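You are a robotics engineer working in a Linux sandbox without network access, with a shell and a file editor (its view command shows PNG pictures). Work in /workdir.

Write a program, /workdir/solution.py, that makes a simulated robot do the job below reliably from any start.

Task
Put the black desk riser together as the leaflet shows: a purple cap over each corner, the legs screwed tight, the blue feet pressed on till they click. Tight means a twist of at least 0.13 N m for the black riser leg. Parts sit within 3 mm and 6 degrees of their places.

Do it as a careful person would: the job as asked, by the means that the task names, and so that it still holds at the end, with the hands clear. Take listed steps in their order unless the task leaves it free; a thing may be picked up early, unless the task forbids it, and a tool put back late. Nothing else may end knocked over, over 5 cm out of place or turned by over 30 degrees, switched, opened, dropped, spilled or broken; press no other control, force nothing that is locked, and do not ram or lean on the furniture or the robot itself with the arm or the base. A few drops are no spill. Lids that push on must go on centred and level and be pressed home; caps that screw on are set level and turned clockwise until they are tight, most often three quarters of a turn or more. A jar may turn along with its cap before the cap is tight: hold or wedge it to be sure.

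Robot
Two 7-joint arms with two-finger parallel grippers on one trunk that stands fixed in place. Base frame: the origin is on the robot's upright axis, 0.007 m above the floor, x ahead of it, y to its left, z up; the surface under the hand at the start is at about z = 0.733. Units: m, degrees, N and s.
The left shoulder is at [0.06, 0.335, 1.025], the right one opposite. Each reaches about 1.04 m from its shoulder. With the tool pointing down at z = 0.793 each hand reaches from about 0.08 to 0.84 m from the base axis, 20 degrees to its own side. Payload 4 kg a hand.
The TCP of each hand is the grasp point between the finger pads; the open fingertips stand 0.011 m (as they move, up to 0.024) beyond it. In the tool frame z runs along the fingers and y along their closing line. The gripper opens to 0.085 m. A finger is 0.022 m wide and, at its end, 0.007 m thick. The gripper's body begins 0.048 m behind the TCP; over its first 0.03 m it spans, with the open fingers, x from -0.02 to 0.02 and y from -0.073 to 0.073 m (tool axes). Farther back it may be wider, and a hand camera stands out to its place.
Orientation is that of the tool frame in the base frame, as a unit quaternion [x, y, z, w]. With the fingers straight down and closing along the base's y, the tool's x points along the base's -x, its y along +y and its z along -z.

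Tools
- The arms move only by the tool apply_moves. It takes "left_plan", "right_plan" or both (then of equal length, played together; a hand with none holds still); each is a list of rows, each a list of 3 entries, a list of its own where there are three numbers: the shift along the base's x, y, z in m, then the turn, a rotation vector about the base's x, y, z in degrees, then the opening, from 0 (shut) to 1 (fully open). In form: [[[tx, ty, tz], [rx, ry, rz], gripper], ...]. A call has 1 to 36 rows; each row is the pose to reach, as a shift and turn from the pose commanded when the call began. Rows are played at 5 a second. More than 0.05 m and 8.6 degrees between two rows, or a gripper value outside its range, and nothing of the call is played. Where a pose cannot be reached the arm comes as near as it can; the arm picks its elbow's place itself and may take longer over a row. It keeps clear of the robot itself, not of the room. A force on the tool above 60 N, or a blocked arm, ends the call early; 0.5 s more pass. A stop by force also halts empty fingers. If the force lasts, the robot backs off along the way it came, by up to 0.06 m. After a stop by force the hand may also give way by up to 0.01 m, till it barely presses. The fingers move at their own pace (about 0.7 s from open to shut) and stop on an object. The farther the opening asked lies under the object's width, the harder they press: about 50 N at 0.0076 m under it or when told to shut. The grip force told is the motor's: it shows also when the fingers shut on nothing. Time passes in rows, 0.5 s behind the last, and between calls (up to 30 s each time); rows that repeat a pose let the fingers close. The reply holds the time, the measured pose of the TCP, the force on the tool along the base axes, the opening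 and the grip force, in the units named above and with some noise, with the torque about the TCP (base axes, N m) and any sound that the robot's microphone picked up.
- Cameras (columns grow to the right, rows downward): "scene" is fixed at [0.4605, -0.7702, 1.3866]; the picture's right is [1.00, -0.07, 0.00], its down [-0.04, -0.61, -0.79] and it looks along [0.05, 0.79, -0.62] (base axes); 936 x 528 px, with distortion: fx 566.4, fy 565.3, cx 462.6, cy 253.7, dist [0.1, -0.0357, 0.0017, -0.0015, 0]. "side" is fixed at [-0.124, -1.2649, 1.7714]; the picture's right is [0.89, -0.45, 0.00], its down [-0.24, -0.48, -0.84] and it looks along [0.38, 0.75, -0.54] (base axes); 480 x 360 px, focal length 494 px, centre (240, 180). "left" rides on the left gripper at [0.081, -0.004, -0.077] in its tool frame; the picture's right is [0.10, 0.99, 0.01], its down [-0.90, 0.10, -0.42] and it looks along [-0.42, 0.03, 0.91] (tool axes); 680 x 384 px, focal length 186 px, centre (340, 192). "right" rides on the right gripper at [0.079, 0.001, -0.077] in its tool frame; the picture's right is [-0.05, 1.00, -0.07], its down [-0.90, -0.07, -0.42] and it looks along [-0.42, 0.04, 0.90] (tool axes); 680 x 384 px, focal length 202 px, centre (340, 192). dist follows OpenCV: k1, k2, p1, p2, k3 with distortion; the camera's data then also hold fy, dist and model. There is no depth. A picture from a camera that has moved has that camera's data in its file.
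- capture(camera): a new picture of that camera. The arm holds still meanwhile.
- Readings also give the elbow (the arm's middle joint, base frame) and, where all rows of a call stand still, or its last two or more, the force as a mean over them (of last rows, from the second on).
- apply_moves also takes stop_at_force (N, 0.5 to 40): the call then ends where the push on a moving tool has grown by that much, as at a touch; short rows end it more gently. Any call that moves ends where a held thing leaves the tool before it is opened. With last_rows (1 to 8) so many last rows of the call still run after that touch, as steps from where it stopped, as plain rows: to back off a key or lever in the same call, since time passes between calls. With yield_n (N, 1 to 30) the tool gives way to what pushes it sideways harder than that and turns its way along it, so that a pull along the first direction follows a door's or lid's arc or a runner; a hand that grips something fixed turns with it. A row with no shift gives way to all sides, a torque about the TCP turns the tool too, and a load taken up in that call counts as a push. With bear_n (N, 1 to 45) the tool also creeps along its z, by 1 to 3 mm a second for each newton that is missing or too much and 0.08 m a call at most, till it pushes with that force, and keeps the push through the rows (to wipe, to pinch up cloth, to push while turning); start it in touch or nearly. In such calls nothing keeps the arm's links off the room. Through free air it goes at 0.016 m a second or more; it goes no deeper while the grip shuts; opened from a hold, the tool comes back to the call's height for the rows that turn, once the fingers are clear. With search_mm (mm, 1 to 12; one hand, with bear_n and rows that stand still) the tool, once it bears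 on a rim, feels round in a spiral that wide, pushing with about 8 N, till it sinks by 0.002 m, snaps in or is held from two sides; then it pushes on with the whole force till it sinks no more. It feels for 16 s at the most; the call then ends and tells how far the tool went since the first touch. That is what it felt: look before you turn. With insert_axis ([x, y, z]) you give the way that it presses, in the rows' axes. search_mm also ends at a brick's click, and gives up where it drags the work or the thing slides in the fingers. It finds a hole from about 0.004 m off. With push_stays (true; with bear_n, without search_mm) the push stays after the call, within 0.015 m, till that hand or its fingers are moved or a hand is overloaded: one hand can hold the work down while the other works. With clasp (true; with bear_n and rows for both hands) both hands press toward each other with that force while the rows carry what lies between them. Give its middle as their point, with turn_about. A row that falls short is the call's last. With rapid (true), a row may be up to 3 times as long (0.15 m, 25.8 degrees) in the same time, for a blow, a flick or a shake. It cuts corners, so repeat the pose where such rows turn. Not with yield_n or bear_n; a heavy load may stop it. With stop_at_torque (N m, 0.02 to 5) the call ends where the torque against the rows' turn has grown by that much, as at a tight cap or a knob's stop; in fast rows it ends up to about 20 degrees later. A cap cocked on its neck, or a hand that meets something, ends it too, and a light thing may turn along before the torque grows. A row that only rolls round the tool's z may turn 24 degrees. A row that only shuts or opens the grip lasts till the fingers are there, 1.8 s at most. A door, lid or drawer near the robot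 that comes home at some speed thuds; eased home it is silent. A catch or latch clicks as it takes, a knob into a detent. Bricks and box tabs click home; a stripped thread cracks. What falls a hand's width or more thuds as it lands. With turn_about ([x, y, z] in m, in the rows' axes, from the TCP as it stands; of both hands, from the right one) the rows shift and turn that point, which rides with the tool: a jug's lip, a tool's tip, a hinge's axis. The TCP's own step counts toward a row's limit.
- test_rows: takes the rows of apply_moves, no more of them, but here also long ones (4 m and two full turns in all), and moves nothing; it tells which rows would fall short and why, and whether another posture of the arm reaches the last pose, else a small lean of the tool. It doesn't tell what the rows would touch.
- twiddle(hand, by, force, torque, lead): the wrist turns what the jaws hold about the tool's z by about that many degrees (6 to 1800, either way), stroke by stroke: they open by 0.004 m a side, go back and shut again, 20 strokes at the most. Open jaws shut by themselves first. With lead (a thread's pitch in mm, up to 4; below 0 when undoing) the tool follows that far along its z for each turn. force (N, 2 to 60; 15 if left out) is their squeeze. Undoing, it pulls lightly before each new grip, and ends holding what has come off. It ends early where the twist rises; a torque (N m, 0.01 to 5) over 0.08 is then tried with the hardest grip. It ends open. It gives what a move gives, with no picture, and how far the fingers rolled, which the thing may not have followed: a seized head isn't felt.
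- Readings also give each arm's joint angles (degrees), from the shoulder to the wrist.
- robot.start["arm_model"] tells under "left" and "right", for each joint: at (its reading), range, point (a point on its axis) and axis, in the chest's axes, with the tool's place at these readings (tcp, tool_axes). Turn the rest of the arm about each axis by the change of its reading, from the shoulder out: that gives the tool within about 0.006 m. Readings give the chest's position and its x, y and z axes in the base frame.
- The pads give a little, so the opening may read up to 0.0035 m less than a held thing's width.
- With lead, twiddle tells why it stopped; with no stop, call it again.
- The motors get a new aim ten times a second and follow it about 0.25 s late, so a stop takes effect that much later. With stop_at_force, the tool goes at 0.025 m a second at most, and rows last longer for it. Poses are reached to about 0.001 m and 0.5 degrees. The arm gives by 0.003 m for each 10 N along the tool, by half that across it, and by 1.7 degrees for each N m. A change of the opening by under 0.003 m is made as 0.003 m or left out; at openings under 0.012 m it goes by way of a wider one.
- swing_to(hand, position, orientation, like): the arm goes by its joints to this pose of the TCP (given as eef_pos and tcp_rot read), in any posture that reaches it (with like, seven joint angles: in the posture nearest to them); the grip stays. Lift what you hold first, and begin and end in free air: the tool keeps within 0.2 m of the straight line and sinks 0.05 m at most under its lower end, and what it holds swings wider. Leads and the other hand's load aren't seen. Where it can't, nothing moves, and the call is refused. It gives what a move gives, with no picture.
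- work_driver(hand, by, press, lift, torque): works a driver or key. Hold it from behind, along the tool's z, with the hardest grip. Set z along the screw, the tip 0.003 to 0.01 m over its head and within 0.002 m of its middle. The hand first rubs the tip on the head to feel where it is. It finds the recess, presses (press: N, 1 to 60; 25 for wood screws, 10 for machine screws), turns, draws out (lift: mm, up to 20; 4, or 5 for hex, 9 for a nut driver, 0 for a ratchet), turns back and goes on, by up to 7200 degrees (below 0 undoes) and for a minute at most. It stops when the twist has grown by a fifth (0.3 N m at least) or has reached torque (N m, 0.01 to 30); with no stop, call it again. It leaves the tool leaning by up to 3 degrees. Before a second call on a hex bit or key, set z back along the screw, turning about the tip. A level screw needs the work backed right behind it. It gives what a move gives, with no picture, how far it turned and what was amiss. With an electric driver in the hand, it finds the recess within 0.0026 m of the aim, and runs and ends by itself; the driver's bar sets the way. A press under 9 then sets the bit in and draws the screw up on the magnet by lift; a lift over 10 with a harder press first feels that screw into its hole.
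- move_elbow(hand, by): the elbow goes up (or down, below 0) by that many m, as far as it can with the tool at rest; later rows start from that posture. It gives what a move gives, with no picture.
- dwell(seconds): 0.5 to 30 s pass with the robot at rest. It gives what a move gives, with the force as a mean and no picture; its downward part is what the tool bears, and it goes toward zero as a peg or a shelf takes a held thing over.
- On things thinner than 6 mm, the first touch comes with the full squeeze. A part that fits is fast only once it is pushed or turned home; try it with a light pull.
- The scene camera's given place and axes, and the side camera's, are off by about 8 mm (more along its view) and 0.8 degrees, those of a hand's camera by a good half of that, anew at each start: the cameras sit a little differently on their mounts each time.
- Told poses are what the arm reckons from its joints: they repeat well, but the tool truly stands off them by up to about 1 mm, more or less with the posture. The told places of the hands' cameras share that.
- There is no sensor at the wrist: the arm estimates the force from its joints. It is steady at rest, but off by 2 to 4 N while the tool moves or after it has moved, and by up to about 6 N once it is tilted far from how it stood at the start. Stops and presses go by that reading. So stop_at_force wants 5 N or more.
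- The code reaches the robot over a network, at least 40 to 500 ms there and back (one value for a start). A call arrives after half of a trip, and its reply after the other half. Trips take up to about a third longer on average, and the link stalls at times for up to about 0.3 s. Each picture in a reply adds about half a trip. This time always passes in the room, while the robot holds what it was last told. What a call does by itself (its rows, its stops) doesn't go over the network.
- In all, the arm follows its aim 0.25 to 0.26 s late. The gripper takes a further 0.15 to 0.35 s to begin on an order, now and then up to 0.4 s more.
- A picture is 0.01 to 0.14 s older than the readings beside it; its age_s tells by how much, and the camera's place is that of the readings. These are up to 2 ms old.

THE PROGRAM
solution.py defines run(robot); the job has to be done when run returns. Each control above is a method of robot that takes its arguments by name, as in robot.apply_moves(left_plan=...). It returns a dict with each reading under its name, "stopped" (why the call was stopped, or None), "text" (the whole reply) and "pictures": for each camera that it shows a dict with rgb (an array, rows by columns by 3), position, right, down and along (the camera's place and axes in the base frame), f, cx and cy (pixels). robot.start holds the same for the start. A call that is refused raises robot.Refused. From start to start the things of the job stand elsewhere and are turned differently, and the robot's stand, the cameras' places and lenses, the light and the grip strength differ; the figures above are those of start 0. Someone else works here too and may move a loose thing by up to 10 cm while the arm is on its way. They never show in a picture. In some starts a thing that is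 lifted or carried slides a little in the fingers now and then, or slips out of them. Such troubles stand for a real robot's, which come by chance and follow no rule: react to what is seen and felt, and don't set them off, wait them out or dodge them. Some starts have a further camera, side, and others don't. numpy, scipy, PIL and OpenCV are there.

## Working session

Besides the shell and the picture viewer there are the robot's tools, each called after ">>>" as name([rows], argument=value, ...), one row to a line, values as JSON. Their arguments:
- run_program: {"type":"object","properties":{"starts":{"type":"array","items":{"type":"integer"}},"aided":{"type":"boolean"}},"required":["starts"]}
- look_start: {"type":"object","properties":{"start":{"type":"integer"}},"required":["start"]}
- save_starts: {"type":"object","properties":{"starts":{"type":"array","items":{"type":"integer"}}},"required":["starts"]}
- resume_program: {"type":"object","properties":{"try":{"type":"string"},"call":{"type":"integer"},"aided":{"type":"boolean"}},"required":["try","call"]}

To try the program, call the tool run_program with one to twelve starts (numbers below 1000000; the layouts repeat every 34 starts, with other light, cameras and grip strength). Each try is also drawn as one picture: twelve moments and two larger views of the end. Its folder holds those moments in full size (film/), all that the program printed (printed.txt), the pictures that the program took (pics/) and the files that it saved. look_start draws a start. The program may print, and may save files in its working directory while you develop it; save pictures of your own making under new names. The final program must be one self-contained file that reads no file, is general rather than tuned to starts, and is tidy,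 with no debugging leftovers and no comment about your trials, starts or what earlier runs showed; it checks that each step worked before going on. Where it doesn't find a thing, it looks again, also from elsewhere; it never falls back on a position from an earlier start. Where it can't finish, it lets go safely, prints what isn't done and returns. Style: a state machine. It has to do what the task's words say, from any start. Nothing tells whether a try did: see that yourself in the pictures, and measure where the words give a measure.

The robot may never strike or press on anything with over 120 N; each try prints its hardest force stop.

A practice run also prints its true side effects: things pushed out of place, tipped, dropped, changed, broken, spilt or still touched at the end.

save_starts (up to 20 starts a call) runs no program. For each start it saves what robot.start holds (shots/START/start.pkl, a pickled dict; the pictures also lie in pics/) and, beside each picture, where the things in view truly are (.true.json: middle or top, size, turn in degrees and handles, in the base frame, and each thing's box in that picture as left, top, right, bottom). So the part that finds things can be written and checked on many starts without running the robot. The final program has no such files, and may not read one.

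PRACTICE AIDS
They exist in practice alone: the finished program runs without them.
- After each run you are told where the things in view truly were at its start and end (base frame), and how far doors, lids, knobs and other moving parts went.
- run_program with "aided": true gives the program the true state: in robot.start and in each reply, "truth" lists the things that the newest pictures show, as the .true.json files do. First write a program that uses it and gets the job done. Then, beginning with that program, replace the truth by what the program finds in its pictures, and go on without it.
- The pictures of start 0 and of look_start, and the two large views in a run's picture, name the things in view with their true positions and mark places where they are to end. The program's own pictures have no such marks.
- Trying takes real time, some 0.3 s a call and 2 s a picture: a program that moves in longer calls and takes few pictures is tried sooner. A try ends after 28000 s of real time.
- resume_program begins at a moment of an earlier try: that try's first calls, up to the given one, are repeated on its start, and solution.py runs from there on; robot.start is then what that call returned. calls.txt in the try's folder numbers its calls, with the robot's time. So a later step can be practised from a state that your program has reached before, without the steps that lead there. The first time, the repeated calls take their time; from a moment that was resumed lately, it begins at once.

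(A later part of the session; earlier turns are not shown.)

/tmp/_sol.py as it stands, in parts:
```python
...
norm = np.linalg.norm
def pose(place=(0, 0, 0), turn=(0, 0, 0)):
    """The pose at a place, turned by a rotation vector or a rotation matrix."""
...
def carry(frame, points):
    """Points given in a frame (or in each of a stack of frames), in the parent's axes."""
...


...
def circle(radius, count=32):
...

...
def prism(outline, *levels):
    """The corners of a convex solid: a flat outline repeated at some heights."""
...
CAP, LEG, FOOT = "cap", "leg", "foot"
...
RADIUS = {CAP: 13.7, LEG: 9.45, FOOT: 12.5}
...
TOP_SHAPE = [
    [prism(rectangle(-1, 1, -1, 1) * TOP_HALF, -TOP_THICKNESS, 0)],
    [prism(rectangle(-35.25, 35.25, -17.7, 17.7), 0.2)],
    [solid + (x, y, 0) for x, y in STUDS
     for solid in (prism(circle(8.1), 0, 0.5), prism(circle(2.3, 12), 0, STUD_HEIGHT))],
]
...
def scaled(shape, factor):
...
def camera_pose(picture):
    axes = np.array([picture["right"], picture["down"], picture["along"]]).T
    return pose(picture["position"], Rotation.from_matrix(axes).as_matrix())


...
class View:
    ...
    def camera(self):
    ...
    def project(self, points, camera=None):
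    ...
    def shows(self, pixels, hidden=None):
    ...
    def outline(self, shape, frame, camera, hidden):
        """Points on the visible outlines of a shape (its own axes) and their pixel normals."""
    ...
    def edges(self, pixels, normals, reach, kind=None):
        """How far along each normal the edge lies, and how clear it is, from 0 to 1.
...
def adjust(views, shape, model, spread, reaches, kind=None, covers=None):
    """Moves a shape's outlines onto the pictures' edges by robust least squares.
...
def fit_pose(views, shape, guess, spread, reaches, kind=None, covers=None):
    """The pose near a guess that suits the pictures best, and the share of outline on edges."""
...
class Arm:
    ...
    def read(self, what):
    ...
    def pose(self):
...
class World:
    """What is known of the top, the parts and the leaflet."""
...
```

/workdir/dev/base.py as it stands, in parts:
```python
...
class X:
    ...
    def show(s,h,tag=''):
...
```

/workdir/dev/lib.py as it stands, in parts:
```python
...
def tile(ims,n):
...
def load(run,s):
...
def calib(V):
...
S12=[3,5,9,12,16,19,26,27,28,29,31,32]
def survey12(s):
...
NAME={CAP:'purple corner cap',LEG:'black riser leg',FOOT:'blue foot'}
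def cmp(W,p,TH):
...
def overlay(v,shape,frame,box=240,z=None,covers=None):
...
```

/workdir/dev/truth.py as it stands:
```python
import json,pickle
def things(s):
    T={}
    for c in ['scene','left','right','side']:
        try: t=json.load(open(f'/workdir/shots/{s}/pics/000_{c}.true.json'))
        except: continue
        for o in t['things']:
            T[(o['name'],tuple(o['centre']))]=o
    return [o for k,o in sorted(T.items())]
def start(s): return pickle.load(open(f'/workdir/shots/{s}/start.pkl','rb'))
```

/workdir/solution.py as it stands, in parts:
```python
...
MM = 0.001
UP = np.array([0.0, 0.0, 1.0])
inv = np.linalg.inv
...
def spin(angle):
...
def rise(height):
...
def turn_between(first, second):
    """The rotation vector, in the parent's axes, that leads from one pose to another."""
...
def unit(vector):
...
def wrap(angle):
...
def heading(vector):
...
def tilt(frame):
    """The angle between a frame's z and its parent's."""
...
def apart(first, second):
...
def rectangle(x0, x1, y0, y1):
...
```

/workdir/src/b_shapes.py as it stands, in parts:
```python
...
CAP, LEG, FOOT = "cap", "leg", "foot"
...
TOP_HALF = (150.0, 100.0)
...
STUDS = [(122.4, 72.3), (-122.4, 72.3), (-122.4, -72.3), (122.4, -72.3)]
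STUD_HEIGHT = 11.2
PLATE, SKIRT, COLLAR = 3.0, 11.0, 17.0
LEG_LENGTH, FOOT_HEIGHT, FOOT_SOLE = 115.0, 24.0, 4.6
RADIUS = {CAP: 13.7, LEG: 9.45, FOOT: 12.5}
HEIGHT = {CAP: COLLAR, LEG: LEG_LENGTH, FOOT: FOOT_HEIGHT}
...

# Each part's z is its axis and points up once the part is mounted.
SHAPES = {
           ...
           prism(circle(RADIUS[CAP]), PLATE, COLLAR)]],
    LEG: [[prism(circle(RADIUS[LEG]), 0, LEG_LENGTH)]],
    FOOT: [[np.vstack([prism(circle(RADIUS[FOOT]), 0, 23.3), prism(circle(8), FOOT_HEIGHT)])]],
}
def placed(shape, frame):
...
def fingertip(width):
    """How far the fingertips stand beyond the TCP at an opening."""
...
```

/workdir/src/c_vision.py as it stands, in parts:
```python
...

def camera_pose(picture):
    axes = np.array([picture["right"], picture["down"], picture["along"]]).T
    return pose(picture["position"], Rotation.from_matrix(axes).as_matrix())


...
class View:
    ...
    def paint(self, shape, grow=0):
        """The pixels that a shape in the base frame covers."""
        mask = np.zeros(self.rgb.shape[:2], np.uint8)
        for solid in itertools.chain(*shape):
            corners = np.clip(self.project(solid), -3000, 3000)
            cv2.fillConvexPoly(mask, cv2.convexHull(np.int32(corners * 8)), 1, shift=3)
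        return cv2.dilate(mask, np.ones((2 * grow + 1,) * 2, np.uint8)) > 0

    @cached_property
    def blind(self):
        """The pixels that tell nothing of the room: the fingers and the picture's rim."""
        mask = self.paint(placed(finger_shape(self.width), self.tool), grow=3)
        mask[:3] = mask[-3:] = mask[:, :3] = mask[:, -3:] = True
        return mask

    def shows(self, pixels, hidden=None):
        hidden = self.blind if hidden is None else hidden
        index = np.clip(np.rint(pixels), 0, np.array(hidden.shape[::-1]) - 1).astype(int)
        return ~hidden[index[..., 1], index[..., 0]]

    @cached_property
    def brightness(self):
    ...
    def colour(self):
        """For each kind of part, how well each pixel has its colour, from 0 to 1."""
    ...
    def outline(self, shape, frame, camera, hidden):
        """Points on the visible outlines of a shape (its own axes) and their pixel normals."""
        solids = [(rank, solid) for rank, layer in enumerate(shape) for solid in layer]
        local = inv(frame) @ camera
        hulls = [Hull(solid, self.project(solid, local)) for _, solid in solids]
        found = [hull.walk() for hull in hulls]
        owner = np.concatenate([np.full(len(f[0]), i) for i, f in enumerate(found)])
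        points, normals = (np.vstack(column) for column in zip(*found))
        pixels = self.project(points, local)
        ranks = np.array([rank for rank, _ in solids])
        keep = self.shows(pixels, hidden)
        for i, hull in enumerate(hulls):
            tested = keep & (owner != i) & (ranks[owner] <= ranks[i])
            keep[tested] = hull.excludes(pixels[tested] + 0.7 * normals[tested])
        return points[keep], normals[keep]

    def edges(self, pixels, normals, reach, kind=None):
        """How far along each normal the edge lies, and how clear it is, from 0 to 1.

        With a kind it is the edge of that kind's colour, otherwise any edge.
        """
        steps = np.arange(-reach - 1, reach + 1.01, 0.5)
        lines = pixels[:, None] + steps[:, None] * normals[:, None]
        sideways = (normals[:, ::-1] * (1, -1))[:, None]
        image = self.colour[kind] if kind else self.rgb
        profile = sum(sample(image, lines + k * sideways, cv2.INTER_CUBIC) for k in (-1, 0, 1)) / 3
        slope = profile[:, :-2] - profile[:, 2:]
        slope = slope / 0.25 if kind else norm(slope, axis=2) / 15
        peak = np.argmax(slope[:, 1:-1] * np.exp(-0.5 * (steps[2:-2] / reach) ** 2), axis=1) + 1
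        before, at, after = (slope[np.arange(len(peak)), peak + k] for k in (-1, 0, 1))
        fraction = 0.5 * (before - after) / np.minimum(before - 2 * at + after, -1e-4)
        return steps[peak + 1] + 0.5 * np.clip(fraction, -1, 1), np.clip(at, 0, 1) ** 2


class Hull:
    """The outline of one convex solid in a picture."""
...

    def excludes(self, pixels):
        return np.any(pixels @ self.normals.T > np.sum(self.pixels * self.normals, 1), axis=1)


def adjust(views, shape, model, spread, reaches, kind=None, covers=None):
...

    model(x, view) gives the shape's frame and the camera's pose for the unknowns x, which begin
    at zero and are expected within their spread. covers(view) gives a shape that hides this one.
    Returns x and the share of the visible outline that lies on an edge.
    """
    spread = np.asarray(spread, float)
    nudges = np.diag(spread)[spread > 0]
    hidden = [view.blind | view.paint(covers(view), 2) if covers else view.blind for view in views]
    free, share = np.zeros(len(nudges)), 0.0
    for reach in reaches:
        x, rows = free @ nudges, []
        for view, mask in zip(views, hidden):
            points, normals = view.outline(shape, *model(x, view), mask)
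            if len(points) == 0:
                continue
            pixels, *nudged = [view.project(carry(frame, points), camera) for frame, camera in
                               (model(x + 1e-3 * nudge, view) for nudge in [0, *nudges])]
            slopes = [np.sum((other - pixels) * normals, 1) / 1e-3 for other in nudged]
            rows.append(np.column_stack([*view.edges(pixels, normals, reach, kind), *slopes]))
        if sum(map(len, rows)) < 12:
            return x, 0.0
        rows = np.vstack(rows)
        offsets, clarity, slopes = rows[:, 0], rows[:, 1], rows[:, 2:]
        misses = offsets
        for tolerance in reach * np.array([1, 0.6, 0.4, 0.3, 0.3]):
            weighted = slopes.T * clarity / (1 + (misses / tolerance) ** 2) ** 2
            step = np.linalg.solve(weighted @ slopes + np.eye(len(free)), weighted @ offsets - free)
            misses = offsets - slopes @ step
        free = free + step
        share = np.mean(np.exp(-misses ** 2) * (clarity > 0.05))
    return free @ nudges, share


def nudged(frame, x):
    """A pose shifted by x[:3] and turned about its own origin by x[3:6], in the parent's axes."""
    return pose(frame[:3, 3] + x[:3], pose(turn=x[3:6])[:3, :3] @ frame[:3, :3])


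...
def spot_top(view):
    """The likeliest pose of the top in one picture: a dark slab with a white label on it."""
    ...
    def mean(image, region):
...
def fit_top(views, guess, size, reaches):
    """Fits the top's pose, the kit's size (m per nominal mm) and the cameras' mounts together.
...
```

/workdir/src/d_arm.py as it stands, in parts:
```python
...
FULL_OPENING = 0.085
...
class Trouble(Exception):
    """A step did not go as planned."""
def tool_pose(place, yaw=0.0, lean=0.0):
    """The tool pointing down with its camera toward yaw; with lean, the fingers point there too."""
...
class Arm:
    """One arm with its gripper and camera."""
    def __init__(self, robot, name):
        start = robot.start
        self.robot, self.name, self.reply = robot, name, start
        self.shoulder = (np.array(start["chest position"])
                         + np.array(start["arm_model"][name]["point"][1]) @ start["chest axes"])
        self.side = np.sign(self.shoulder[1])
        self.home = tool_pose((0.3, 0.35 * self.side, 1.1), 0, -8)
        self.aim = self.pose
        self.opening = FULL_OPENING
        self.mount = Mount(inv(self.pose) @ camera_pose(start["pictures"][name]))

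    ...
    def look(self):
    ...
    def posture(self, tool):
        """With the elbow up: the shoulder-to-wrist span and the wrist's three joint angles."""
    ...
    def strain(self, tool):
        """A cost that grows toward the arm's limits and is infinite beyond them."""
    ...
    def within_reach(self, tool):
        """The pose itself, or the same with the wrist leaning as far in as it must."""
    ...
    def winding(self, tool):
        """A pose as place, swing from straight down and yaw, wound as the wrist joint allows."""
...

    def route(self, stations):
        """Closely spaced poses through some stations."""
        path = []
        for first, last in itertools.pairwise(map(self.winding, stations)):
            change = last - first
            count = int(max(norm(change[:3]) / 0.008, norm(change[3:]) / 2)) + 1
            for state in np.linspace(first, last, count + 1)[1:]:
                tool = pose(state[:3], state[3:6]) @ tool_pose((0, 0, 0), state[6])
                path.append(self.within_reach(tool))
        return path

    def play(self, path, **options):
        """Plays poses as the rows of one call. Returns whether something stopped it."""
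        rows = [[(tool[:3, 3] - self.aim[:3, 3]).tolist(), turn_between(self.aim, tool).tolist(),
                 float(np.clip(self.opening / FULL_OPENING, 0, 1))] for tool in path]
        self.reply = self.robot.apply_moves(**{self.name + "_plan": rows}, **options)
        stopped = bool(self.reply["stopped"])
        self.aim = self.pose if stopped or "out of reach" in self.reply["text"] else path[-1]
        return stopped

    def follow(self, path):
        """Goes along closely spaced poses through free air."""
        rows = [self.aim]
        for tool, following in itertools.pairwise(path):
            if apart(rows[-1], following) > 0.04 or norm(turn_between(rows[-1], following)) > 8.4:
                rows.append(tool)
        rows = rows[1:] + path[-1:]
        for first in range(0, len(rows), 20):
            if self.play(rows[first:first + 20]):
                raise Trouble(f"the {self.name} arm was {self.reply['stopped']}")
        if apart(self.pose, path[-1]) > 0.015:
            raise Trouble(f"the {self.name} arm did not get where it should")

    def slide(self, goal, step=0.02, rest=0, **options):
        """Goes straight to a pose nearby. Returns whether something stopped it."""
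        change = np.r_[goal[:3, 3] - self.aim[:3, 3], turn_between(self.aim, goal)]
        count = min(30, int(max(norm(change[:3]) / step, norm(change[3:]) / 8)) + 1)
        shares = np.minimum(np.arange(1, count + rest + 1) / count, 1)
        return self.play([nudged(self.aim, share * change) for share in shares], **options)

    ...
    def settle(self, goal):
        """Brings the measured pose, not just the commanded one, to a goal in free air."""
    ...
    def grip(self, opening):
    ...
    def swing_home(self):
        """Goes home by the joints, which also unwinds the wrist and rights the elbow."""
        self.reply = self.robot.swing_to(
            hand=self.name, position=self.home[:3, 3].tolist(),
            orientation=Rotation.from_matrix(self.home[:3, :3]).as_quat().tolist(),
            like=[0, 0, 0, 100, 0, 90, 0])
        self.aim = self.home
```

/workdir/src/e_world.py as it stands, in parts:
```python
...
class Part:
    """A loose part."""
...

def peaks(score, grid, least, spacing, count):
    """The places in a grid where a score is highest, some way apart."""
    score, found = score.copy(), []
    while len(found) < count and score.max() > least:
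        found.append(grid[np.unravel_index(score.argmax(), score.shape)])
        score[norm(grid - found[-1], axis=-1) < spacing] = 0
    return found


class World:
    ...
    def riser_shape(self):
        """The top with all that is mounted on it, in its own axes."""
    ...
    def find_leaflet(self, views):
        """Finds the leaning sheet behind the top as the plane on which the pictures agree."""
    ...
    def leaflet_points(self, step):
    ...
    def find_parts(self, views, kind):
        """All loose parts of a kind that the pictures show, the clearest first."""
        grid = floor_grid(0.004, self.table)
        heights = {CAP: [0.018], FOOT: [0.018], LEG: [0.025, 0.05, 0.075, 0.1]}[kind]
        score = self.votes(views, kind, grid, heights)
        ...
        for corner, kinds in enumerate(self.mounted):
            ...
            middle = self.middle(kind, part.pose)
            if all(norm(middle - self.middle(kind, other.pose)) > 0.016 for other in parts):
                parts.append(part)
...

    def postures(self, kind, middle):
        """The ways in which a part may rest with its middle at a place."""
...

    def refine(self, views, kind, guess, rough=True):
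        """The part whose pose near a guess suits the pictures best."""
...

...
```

View /tmp/a.png

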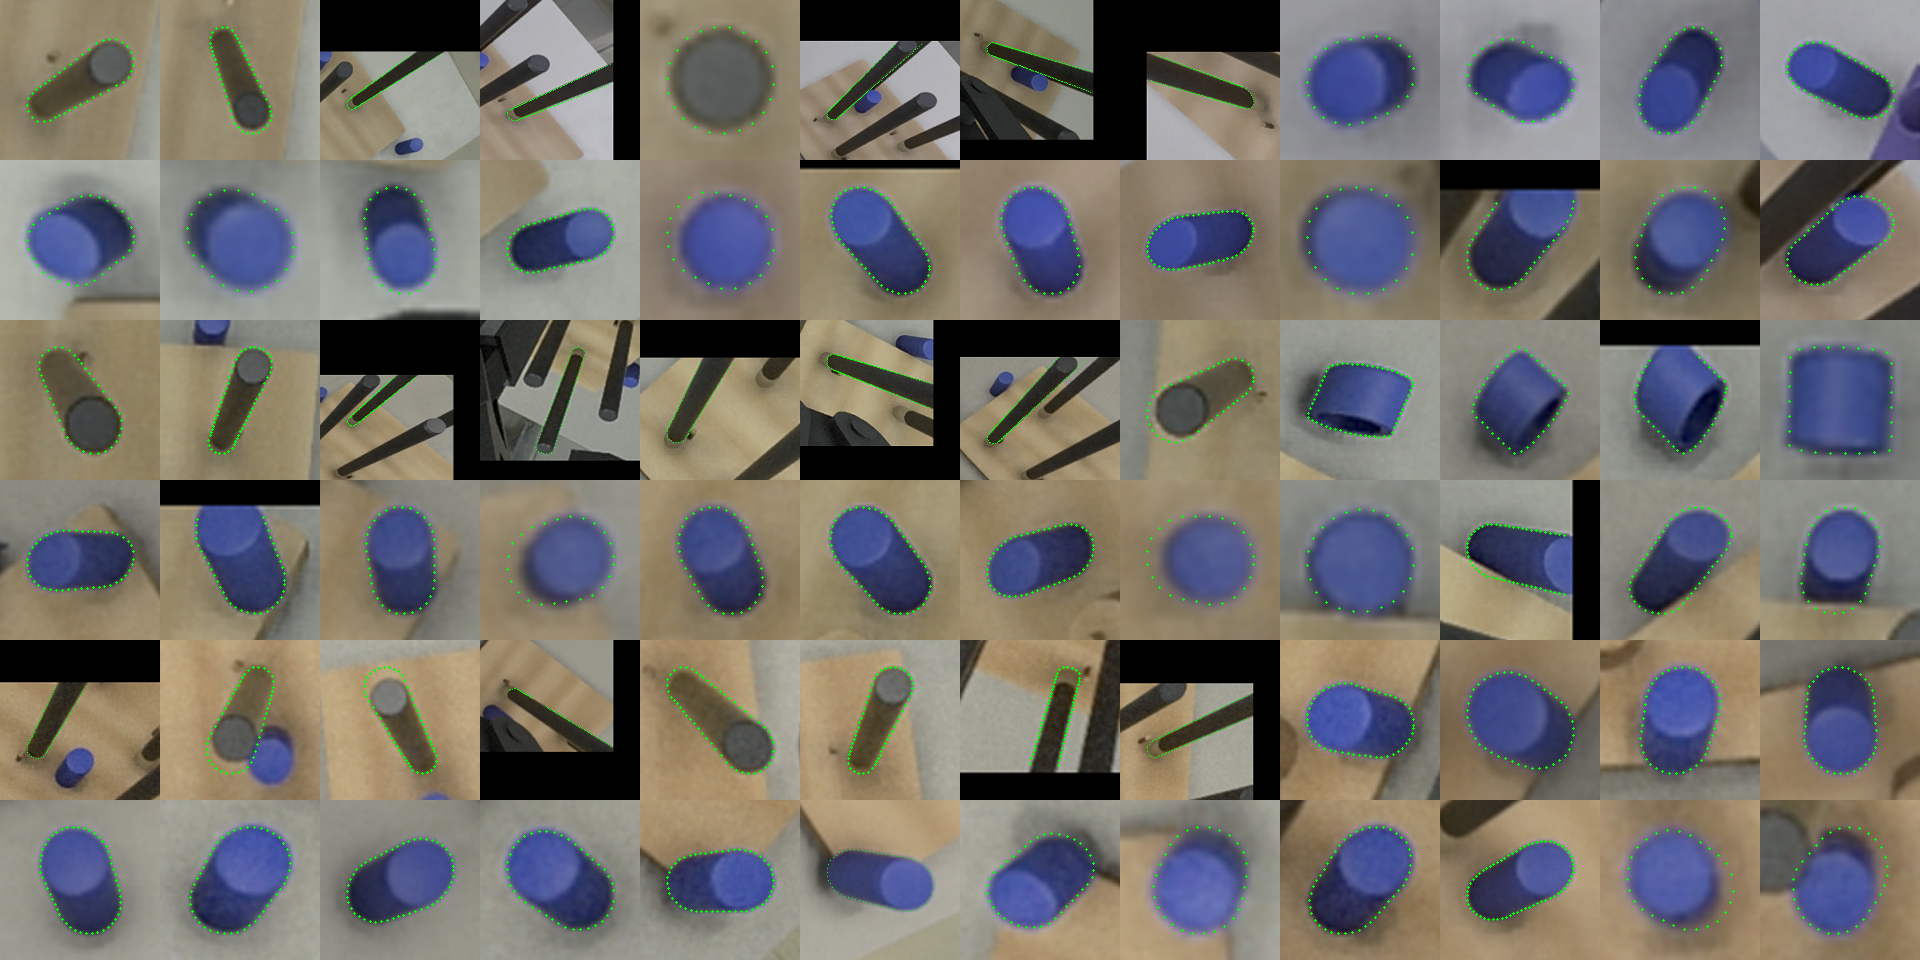

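```bash
cd /workdir && cat > /tmp/t6.py <<'E'
exec(open('/workdir/dev/lib.py').read())
for s in (28,29,26,12,31):
    V,top,size=survey12(s); L=[e for e in pickle.load(open(f'runs/012_start{s}/log.pkl','rb')) if e['tag']!='home']
    print(s,[ (k,v) for k,v in L[3]['picture'].items() if k not in('rgb','right','down','along','position')])
    out=[]
    for v,e in zip(V,L):
        sh=scaled(TOP_SHAPE,size); pts,n=v.outline(sh,top,v.camera,v.blind); d,c=v.edges(v.project(carry(top,pts)),n,3)
        P,q=fit_pose([v],sh,top,[.005,.005,.005,0,0,1],[3,2,1.5])
        out.append('%.2f(%s)'%(np.sqrt(np.median(d**2)),','.join('%.1f'%x for x in (P[:3,3]-top[:3,3])*1000)))
    print(' '.join(out))
    W=World(top,size)
    for o in things(s):
        if o['name']==NAME[FOOT] and o['tilt']<2:
            F=pose(np.array(o['centre'])-[0,0,12*size]); out=[]
            for i,v in enumerate(V):
                if v.shows(v.project(F[None,:3,3]))[0]:
                    P,q=fit_pose([v],W.shapes[FOOT],F,[.005,.005,0,0,0,0],[4,3,2,1.5]); out.append('%d(%s)'%(i,','.join('%.1f'%x for x in (P[:2,3]-F[:2,3])*1000)))
            if s in(28,29): print('    ',' '.join(out))
E
python3 /tmp/t6.py
```

```text
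28 [('f', 185.2), ('cx', 340.0), ('cy', 192.0), ('age_s', 0.091)]
0.20(-0.3,-0.5,0.2) 0.34(1.6,4.7,-3.6) 0.10(0.2,-0.3,0.0) 0.12(0.1,-0.5,-0.3) 0.13(-0.2,0.2,-0.1) 0.31(-0.5,0.1,-0.4) 0.36(-0.6,-0.5,-0.2) 0.33(-0.4,0.6,-0.3) 0.23(-0.3,0.5,-0.4) 0.27(-0.2,0.8,-0.1) 0.58(-1.1,1.0,-0.3) 0.14(-0.3,0.2,-0.1) 0.14(0.0,0.4,-0.7) 0.07(0.1,-0.1,0.3) 0.32(0.5,-0.3,-0.2) 0.33(0.5,-0.4,-0.1) 0.16(0.0,0.4,0.1) 0.18(0.4,-0.1,-0.1) 0.18(0.2,-0.2,0.6) 0.12(-0.2,-0.1,0.2)
     0(-0.7,-0.9) 2(-1.4,-0.7) 3(-0.4,-0.7) 5(-1.2,-1.8) 7(-1.3,-3.2) 8(-1.2,-2.0) 10(-1.9,-1.1) 11(-0.7,-2.8) 12(0.1,-3.4) 13(-0.4,-2.1) 14(-0.4,-3.2) 15(-0.3,-2.9) 16(-0.9,-2.7) 17(-0.4,-2.5)
     0(-0.9,-0.6) 2(-1.2,-0.2) 3(-1.2,-0.1) 4(-0.8,-0.6) 5(-1.8,-1.2) 7(-2.1,-2.3) 8(-2.0,-1.4) 10(-2.9,-1.2) 11(-1.0,-2.0) 12(-0.2,-2.8) 13(-0.8,-1.6) 14(-1.2,-2.6) 15(-1.6,-3.1) 16(-1.2,-1.1) 17(-1.2,-2.6)
     0(-0.9,0.2) 2(-0.2,0.6) 3(0.2,-0.9) 4(-0.9,0.5) 5(-0.8,0.5) 6(-1.5,-0.0) 7(-1.0,1.7) 8(-1.3,2.2) 11(-1.2,-0.9) 12(0.1,-0.8) 13(-0.2,0.2) 14(-1.1,0.5) 16(0.4,0.4) 19(-0.9,-0.0)
29 [('f', 228.4), ('cx', 340.0), ('cy', 192.0), ('age_s', 0.045)]
0.60(0.5,-1.3,1.0) 0.30(0.6,-0.2,-0.4) 0.15(0.0,0.0,0.2) 0.15(0.2,-0.3,-0.2) 0.26(-0.3,0.4,-0.2) 0.35(-0.4,-0.2,-0.2) 0.14(0.2,-0.1,-0.0) 0.33(-0.2,0.5,-0.3) 0.26(0.2,0.2,-0.6) 0.18(0.3,0.0,-0.4) 0.35(-0.5,-0.4,-0.4) 0.24(-0.4,0.3,-0.4) 0.14(0.1,0.5,-0.7) 0.09(-0.1,0.0,0.0) 0.10(-0.0,-0.1,0.2) 0.19(-0.3,0.0,0.2) 0.20(0.3,0.1,0.1) 0.12(-0.1,-0.1,0.1) 0.19(-0.3,0.0,0.3) 0.18(-0.4,-0.1,0.8)
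     0(-0.0,-0.6) 1(-0.8,-0.0) 2(0.7,1.9) 3(0.4,-0.6) 4(1.3,1.7) 7(1.8,2.2) 9(1.6,1.8) 10(0.6,1.5) 11(1.0,-1.1) 14(1.1,1.6) 17(1.2,1.4) 19(0.6,0.9)
     0(0.2,-1.2) 1(-1.7,-2.7) 2(-0.4,0.3) 4(-0.2,-1.0) 5(-0.2,-1.0) 6(0.1,-2.5) 8(0.6,-2.0) 10(-0.8,-2.8) 11(-0.3,-1.7) 13(-0.1,-1.3) 14(-0.1,-1.2) 15(-0.4,-1.9) 16(0.4,-2.0) 18(-0.4,-1.4) 19(-0.7,-1.7)
     0(-0.5,-0.7) 1(-1.1,-0.6) 4(-0.5,2.6) 7(-0.7,3.5) 9(-0.3,-0.8) 10(-1.1,0.5) 11(-0.9,-0.7) 12(0.9,-0.4) 14(-0.4,0.2) 17(-1.0,1.7) 19(-1.1,1.2)
     1(-0.1,-0.8) 3(-0.7,1.7) 4(-0.1,-0.1) 5(0.1,-0.6) 6(-1.2,-0.4) 7(-2.1,0.1) 8(-1.9,0.3) 9(-1.5,0.2) 11(-0.8,-1.6) 12(0.1,-2.0) 13(-0.3,-0.4) 14(0.2,-1.0) 15(-1.6,-0.2) 16(-1.0,-0.2) 17(-0.7,-0.7) 18(-1.2,-0.6)
26 [('f', 186.4), ('cx', 340.0), ('cy', 192.0), ('age_s', 0.049)]
0.36(1.8,0.0,-0.1) 0.22(0.6,0.2,-1.8) 0.15(0.0,-0.3,-0.0) 0.11(-0.1,-0.2,-0.5) 0.25(0.6,0.3,0.4) 0.12(0.1,0.3,0.1) 0.21(0.3,0.3,0.3) 0.32(0.5,0.2,0.1) 0.11(0.2,-0.1,-0.1) 0.34(0.6,-0.2,0.5) 0.14(-0.0,-0.2,0.2) 0.20(-0.2,0.5,-0.6) 0.09(-0.1,0.9,-0.7) 0.14(-0.4,0.4,-0.4) 0.23(-0.4,0.2,-0.2) 0.15(-0.3,0.0,0.1) 0.17(-0.3,-0.1,-0.2) 0.20(-0.1,-1.2,0.1) 0.48(-0.5,-1.0,-0.1) 0.32(-0.1,-0.8,0.4)
12 [('f', 213.9), ('cx', 340.0), ('cy', 192.0), ('age_s', 0.024)]
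0.16(0.8,-0.1,-1.5) 0.21(1.9,0.6,-0.7) 0.19(-0.0,-0.6,-0.7) 0.16(-0.4,-0.4,-0.2) 0.10(-0.2,0.3,0.2) 0.10(-0.0,0.2,0.2) 0.32(-0.7,-0.0,0.2) 0.09(0.0,-0.2,-0.0) 0.21(-0.1,0.8,0.5) 0.38(-0.7,0.7,0.5) 0.35(0.0,0.6,0.5) 0.13(0.0,0.5,-0.4) 0.14(-0.1,0.7,-0.7) 0.16(0.1,-0.5,-0.3) 0.18(0.3,-0.4,-0.1) 0.14(-0.1,-0.4,0.2) 0.12(0.2,-0.2,0.0) 0.11(0.2,-0.1,-0.1) 0.13(0.2,-0.4,0.2) 0.13(-0.0,0.0,0.2)
31 [('f', 200.9), ('cx', 340.0), ('cy', 192.0), ('age_s', 0.046)]
0.10(0.3,-0.8,-0.7) 0.20(0.6,0.2,-0.7) 0.21(-0.0,0.0,0.3) 0.17(0.3,-0.6,-0.6) 0.11(0.1,0.2,0.1) 0.19(-0.3,0.3,0.2) 0.09(-0.2,-0.1,0.2) 0.10(-0.0,0.3,0.1) 0.10(0.0,0.2,-0.0) 0.13(-0.1,-0.0,0.4) 0.13(-0.2,0.3,0.0) 0.21(-0.4,1.0,-0.7) 0.13(-0.3,0.6,-0.8) 0.12(-0.1,-0.0,-0.5) 0.11(0.0,0.2,-0.1) 0.13(-0.0,-0.2,-0.1) 0.12(0.0,-0.2,-0.1) 0.23(0.4,-0.3,-0.1) 0.15(0.1,-0.1,-0.1) 0.12(0.0,-0.3,0.1)
```

```bash
cd /workdir && cat > /tmp/t7.py <<'E'
exec(open('/workdir/dev/lib.py').read())
R={FOOT:[],LEG:[]}; ims=[]
for s in S12:
    V,top,size=survey12(s); W=World(top,size); tz=[o for o in things(s) if 'top' in o['name']][0]['foot_top_z'][0]
    for o in things(s):
      for k,z0,z1 in((FOOT,0,23.3),(LEG,9,115)):
        if o['name']==NAME[k] and o['tilt']<2:
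            F=pose((*o['centre'][:2],o['foot_top_z'][0]-tz+W.table)); m=F[:3,3]
            vs=sorted([v for v in V if v.shows(v.project(m[None]))[0]],key=lambda v:norm(v.camera[:3,3]-m))[:8]
            def model(x,v): return F@pose((x[0],x[1],(z0+x[2])*size))@np.diag([size*(RADIUS[k]+x[4])]*2+[size*(z1+x[3]-z0-x[2]),1]),v.camera
            x,q=adjust(vs,[[prism(circle(1),0,1)]],model,[.003,.003,2,2,.5],[4,3,2,1.5,1.5])
            R[k].append([x[0]*1000,x[1]*1000,z0+x[2],z1+x[3],RADIUS[k]+x[4],q,(o['foot_top_z'][0]-tz)/size])
            if k==LEG and len(ims)<40: ims.append(overlay(vs[0],[[prism(circle(9.45),0,25)*size]],F,150,covers=[[prism(circle(.1),0,.01)+m]]))
for k in R: print(k,np.median(R[k],0),np.std(R[k],0))
cv2.imwrite('/tmp/a.png',tile(ims,10))
E
python3 /tmp/t7.py
```

```text
foot [ 0.0858 -0.1281  0.5552 22.7991 12.3623  0.9139  0.    ] [0.4569 0.6156 0.4731 0.4838 0.0998 0.0727 4.3775]
leg [  0.2169  -0.2595  11.0647 114.9243   9.0866   0.8808   9.1305] [0.4365 0.6806 0.4398 0.5761 0.1145 0.0615 0.375 ]
```

View /tmp/a.png

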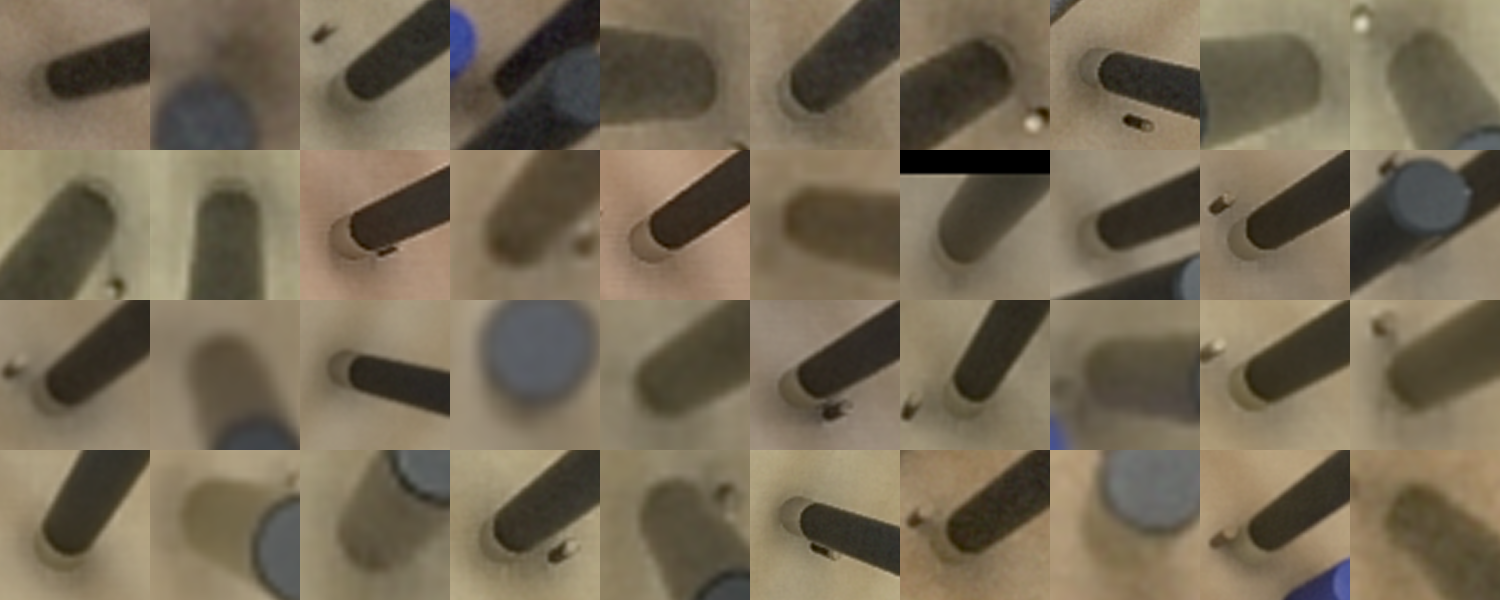

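```bash
cd /workdir && python3 - <<'E'
s=open('src/c_vision.py').read()
s=s.replace('''        image = self.colour[kind] if kind else self.rgb
''','''        image = self.colour[kind] if kind else self.light
''')
s=s.replace('''        slope = slope / 0.25 if kind else norm(slope, axis=2) / 15
''','''        if kind:
            slope = slope / 0.25
        else:
            level = np.maximum(profile.mean((1, 2)), 0.002) ** (1 - 1 / GAMMA)
            slope = norm(slope, axis=2) / (0.06 * GAMMA * level[:, None])
''')
s=s.replace('''    @cached_property
    def brightness(self):''','''    @cached_property
    def light(self):
        return (self.rgb / 255) ** GAMMA

    @cached_property
    def brightness(self):''')
s=s.replace('''def camera_pose(picture):''','''GAMMA = 2.2


def camera_pose(picture):''')
open('src/c_vision.py','w').write(s)
E
cat > /tmp/t7.py <<'E'
exec(open('/workdir/dev/lib.py').read())
for GAMMA in (1.6,2.2):
  R={FOOT:[],LEG:[],'top':[]}; C={}
  for s in S12:
    V,M=load(12,s); top,size,sh=calib(V); C[s]=(top,size,{h:m.error for h,m in M.items()}); W=World(top,size); T=[o for o in things(s) if 'top' in o['name']][0]; tz=T['foot_top_z'][0]
    R['top'].append([(W.table-tz)*1000,size*300/max(T['size']),sh])
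    for o in things(s):
      for k,z0,z1 in((FOOT,0,23.3),(LEG,10,115)):
        if o['name']==NAME[k] and o['tilt']<2:
            F=pose((*o['centre'][:2],o['foot_top_z'][0]-tz+W.table)); m=F[:3,3]
            vs=sorted([v for v in V if v.shows(v.project(m[None]))[0]],key=lambda v:norm(v.camera[:3,3]-m))[:8]
            def model(x,v): return F@pose((x[0],x[1],(z0+x[2])*size))@np.diag([size*(RADIUS[k]+x[4])]*2+[size*(z1+x[3]-z0-x[2]),1]),v.camera
            x,q=adjust(vs,[[prism(circle(1),0,1)]],model,[.003,.003,2,2,.5],[4,3,2,1.5,1.5])
            R[k].append([x[0]*1000,x[1]*1000,z0+x[2],z1+x[3],RADIUS[k]+x[4],q])
  for k in R: print(GAMMA,k,np.median(R[k],0),np.std(R[k],0))
pickle.dump(C,open('/workdir/dev/calib12.pkl','wb'))
E
python3 /tmp/t7.py
```

```text
1.6 foot [ 0.0652 -0.1815  0.3389 22.6272 12.499   0.9104] [0.4608 0.621  0.4667 0.4834 0.0672 0.0753]
1.6 leg [  0.1971  -0.2593  11.073  114.6752   9.2577   0.8861] [0.445  0.6926 0.4118 0.5425 0.0595 0.0645]
1.6 top [-0.5665  0.9971  0.9285] [0.6577 0.001  0.0203]
2.2 foot [ 0.0609 -0.1487  0.2894 22.6722 12.6113  0.9059] [0.4569 0.6259 0.4627 0.479  0.0764 0.0776]
2.2 leg [  0.1831  -0.2572  11.0928 114.5741   9.3597   0.8853] [0.4398 0.7048 0.4239 0.5477 0.0427 0.0647]
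2.2 top [-0.5618  0.9979  0.9281] [0.6874 0.001  0.0206]
```

```bash
cd /workdir && df -h . | tail -1 && python3 - <<'E'
s=open('src/b_shapes.py').read()
s=s.replace('''LEG_LENGTH, FOOT_HEIGHT, FOOT_SOLE = 115.0, 24.0, 4.6
RADIUS = {CAP: 13.7, LEG: 9.45, FOOT: 12.5}''','''LEG_LENGTH, FERRULE, FOOT_HEIGHT, FOOT_SOLE = 115.0, 11.0, 24.0, 4.6
RADIUS = {CAP: 13.7, LEG: 9.4, FOOT: 12.6}''')
s=s.replace('''    LEG: [[prism(circle(RADIUS[LEG]), 0, LEG_LENGTH)]],
    FOOT: [[np.vstack([prism(circle(RADIUS[FOOT]), 0, 23.3), prism(circle(8), FOOT_HEIGHT)])]],''','''    LEG: [[prism(circle(RADIUS[LEG]), FERRULE, LEG_LENGTH)]],
    FOOT: [[np.vstack([prism(circle(RADIUS[FOOT]), 0, 22.7), prism(circle(8), FOOT_HEIGHT)])]],''')
s=s.replace('''# Each part's z is its axis and points up once the part is mounted.''','''# Each part's z is its axis and points up once the part is mounted. The leg's shape leaves out
# the bright ferrule at its threaded end.''')
open('src/b_shapes.py','w').write(s)

s=open('src/c_vision.py').read()
a=s.index('    free, share = np.zeros(len(nudges)), 0.0'); b=s.index('def nudged')
s=s[:a]+'''    free, share = np.zeros(len(nudges)), 0.0
    for reach in reaches:
        x, rows = free @ nudges, []
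        for view, mask in zip(views, hidden):
            points, normals = view.outline(shape, *model(x, view), mask)
            if len(points) == 0:
                continue
            pixels, *moved = [view.project(carry(frame, points), camera) for frame, camera in
                              (model(x + 1e-3 * nudge, view) for nudge in [0, *nudges])]
            slopes = [np.sum((other - pixels) * normals, 1) / 1e-3 for other in moved]
            slopes.append(np.full(len(points), 1.0 if kind else EDGE_BIAS))
            rows.append(np.column_stack([*view.edges(pixels, normals, reach, kind), *slopes]))
        if sum(map(len, rows)) < 12:
            return x, 0.0
        rows = np.vstack(rows)
        offsets, clarity, slopes = rows[:, 0], rows[:, 1], rows[:, 2:]
        misses = offsets
        for tolerance in reach * np.array([1, 0.6, 0.4, 0.3, 0.3]):
            weighted = slopes.T * clarity / (1 + (misses / tolerance) ** 2) ** 2
            step = np.linalg.solve(weighted @ slopes + np.eye(len(free) + 1),
                                   weighted @ offsets - np.r_[free, 0])
            misses = offsets - slopes @ step
        free = free + step[:-1]
        share = np.mean(np.exp(-misses ** 2) * (clarity > 0.05))
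    return free @ nudges, share


'''+s[b:]
s=s.replace('''GAMMA = 2.2
''','''GAMMA = 2.2
EDGE_BIAS = 0.15  # pixels by which a whole outline may look too wide or too narrow
''')
open('src/c_vision.py','w').write(s)

s=open('src/d_arm.py').read()
s=s.replace("self.home = tool_pose((0.3, 0.35 * self.side, 1.1), 0, -8)","self.home = tool_pose((0.24, 0.35 * self.side, 1.1))")
s=s.replace("like=[0, 0, 0, 100, 0, 90, 0]","like=[0, -20, 0, 110, 0, 90, 0]")
a=s.index('    def route('); b=s.index('    def play(')
s=s[:a]+'''    def route(self, start, goal):
        """Closely spaced poses from one pose to another."""
        first, last = self.winding(start), self.winding(goal)
        count = int(max(norm((last - first)[:3]) / 0.008, norm((last - first)[3:]) / 2)) + 1
        return [self.within_reach(pose(state[:3], state[3:6]) @ tool_pose((0, 0, 0), state[6]))
                for state in np.linspace(first, last, count + 1)]

'''+s[b:]
a=s.index('    def follow('); b=s.index('    def slide(')
s=s[:a]+'''    def follow(self, *routes):
        """Goes along some routes through free air, pausing at the end of each."""
        rows = [self.aim]
        for route in routes:
            for tool, after in itertools.pairwise(route):
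                if apart(rows[-1], after) > 0.04 or norm(turn_between(rows[-1], after)) > 8.3:
                    rows.append(tool)
            rows += route[-1:] * (2 if len(route) > 2 else 1)
        for first in range(1, len(rows), 20):
            if self.play(rows[first:first + 20]):
                raise Trouble(f"the {self.name} arm was {self.reply['stopped']}")
        if apart(self.pose, rows[-1]) > 0.015:
            raise Trouble(f"the {self.name} arm did not get where it should")

'''+s[b:]
open('src/d_arm.py','w').write(s)

s=open('src/e_world.py').read()
a=s.index('    def refine(')
s=s[:a]+'''    def standing_legs(self):
        legs = [part.pose for part in self.loose if part.kind == LEG and not lies(part.pose)]
        return legs + [self.seat(c, LEG) for c, kinds in enumerate(self.mounted) if LEG in kinds]

    def refine(self, views, kind, guess, rough=True):
        """The resting part whose pose near a guess suits the pictures best."""
        shape = self.shapes[kind]
        turn = [8, 8, 8] if kind == CAP else [1, 1, 8] if lies(guess) else [0, 0, 0]

        def covers(view):
            camera = view.camera
            return [layer for leg in self.standing_legs() for layer in placed(self.shapes[LEG], leg)
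                    if apart(leg, guess) > 0.018 and apart(leg, camera) < apart(guess, camera)]

        if rough:
            spread = [0.01, 0.01, 0.003, 0, 0, turn[2]]
            guess, _ = fit_pose(views, shape, guess, spread, [10, 8, 5], kind, covers)
            guess, _ = fit_pose(views, shape, guess, [0.004] * 3 + turn, [5, 4, 3], kind, covers)
        found, share = fit_pose(views, shape, guess, [0.003] * 3 + turn, [3, 2, 1.5, 1.5],
                                covers=covers)
        inside = np.concatenate([
            view.colour[kind][view.paint(placed(shape, found)) & ~view.blind
                              & ~view.paint(covers(view))] for view in views])
        return Part(kind, found, share * min(1, inside.sum() / (0.5 * len(inside) + 1)))

    def recognise(self, views, kind, middle):
        """The part that suits the pictures best among all that may rest at a place."""
        views = [view for view in views if view.shows(view.project(middle[None]))[0]]
        views = sorted(views, key=lambda view: norm((view.camera[:3, 3] - middle) * (2, 2, 1)))[:4]
        if len(views) < 2:
            return Part(kind, pose(middle), 0)
        return max((self.refine(views, kind, guess) for guess in self.postures(kind, middle)),
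                   key=lambda part: part.quality)

    def reversed(self, kind, frame):
        """The pose of a leg or foot that has the same outline with its ends exchanged."""
        length = HEIGHT[kind] + (FERRULE if kind == LEG else -1)
        return frame @ pose((0, 0, length * self.size), (180, 0, 0))

    def hollowness(self, views, frame):
        """How much darker a foot's supposed mouth looks than the foot, or None if it is unseen."""
        mouth = [[carry(frame, prism(circle(9), 0) * self.size)]]
        depths = []
        for view in views:
            disc = view.paint(mouth) & ~view.blind
            if unit(frame[:3, 3] - view.camera[:3, 3]) @ frame[:3, 2] > 0.3 and disc.sum() > 20:
                whole = view.paint(placed(self.shapes[FOOT], frame)) & (view.colour[FOOT] > 0.5)
                depths.append(np.percentile(view.brightness[whole | disc], 80)
                              - np.percentile(view.brightness[disc], 25))
        return np.mean(depths) if depths else None

    def right_way_round(self, views, part):
        """A foot's pose with its mouth where the pictures show it."""
        if part.kind != FOOT:
            return part.pose
        options = [part.pose, self.reversed(part.kind, part.pose)]
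        doubt = 0.8 if lies(part.pose) else 0.3
        evidence = [self.hollowness(views, option) for option in options]
        return options[np.argmax([doubt if e is None else e for e in evidence])]

    def part_points(self, kind):
        """Points all over a part, in its own axes."""
        radius, height = RADIUS[kind], HEIGHT[kind]
        points = prism(circle(radius, 10), *np.linspace(0, height, int(height / 9) + 2))
        if kind == CAP:
            side = np.linspace(-22, 31.6, 7)
            points = np.vstack([points, prism(list(itertools.product(side, side)), PLATE, -SKIRT)])
        return points * self.size

    def obstacles(self, ignored=None):
        """Points on all that the hand must keep off, but for the part at an ignored pose."""
        face = list(itertools.product(np.linspace(-1, 1, 25), np.linspace(-1, 1, 17)))
        top = np.vstack([prism(np.array(face) * TOP_HALF, 0), prism(STUDS, STUD_HEIGHT)])
        things = [(part.kind, part.pose) for part in self.loose]
        things += [(kind, self.seat(c, kind)) for c, kinds in enumerate(self.mounted)
                   for kind in kinds]
        return np.vstack([carry(self.top, top * self.size), self.leaflet_points(0.02)]
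                         + [carry(frame, self.part_points(kind)) for kind, frame in things
                            if frame is not ignored])


'''
s=s.replace('''def peaks(''','''def lies(frame):
    return 45 < tilt(frame) < 135


def peaks(''')
s=s.replace("if all(norm(middle - self.middle(kind, other.pose)) > 0.016 for other in parts):","if all(norm((middle - self.middle(kind, other.pose))[:2]) > 0.016 for other in parts):")
open('src/e_world.py','w').write(s)
E
cat > src/f_planner.py <<'E'
# ------------------------------------------------------------------------------------- planning

YAWS = np.arange(0, 360, 15)
PITCHES = np.arange(-130, 131, 10)
JAW_PLAY = 0.014
HOVER = {CAP: 0.035, LEG: 0.055, FOOT: 0.035}
RELAY_COST = 4.0


def hand_boxes(opening, closed):
    """Boxes (least and greatest corner, tool frame) round the hand as it shuts from an opening."""
    tip, inner, outer = fingertip(closed), closed / 2, opening / 2
    fingers = np.array([[(-0.011, inner, tip - 0.012), (0.011, outer + 0.0075, tip)],
                        [(-0.011, inner, tip - 0.04), (0.011, outer + 0.016, tip - 0.012)]])
    body = [[(-0.02, -outer - 0.032, -0.05), (0.02, outer + 0.032, tip - 0.04)],
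            [(-0.02, -0.07, -0.085), (0.02, 0.07, -0.048)],
            [(-0.055, -0.04, -0.125), (0.09, 0.04, -0.074)],
            [(0.04, -0.03, -0.125), (0.102, 0.03, -0.082)],
            [(-0.047, -0.047, -0.17), (0.075, 0.047, -0.125)],
            [(-0.048, -0.055, -0.36), (0.048, 0.055, -0.17)]]
    return np.vstack([fingers, np.sort(fingers * (1, -1, 1), axis=1), body])


def box_corners(boxes):
    return np.array([corner for box in boxes for corner in itertools.product(*box.T)])


def clearance(frames, boxes, points):
    """For each of a stack of frames, the least distance between its boxes and some points."""
    reach = norm(box_corners(boxes), axis=1).max() + 0.03
    low, high = frames[:, :3, 3].min(0) - reach, frames[:, :3, 3].max(0) + reach
    low[2] = carry(frames, box_corners(boxes))[..., 2].min() - 0.03
    local = np.float32(carry(inv(frames), points[np.all((points > low) & (points < high), 1)]))
    gaps = [norm(local - np.clip(local, *box), axis=2).min(1, initial=0.03)
            for box in np.float32(boxes)]
    return np.min(gaps, axis=0)


@dataclass
class Plan:
    """How one arm takes a part to a corner, or to a resting place on the top."""
    cost: float
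    arm: Arm
    pick: np.ndarray  # the tool's pose in the part's axes
    place: np.ndarray  # the part's pose at the end, in the top's axes
    corner: int | None


class Planner:
    """Chooses hands, grasps and paths."""

    def __init__(self, world, arms):
        self.world, self.arms = world, arms
        places = np.vstack([world.obstacles()] + [arm.shoulder for arm in arms])
        self.known_area = Hull(places, places[:, :2])

    def width(self, kind):
        return 2 * RADIUS[kind] * self.world.size

    def grasp(self, kind, pitch, standing):
        """The tool's pose in a part's axes, pitched about the closing line."""
        size = self.world.size
        cos, sin = np.abs([np.cos(np.radians(pitch)), np.sin(np.radians(pitch))])
        if standing:
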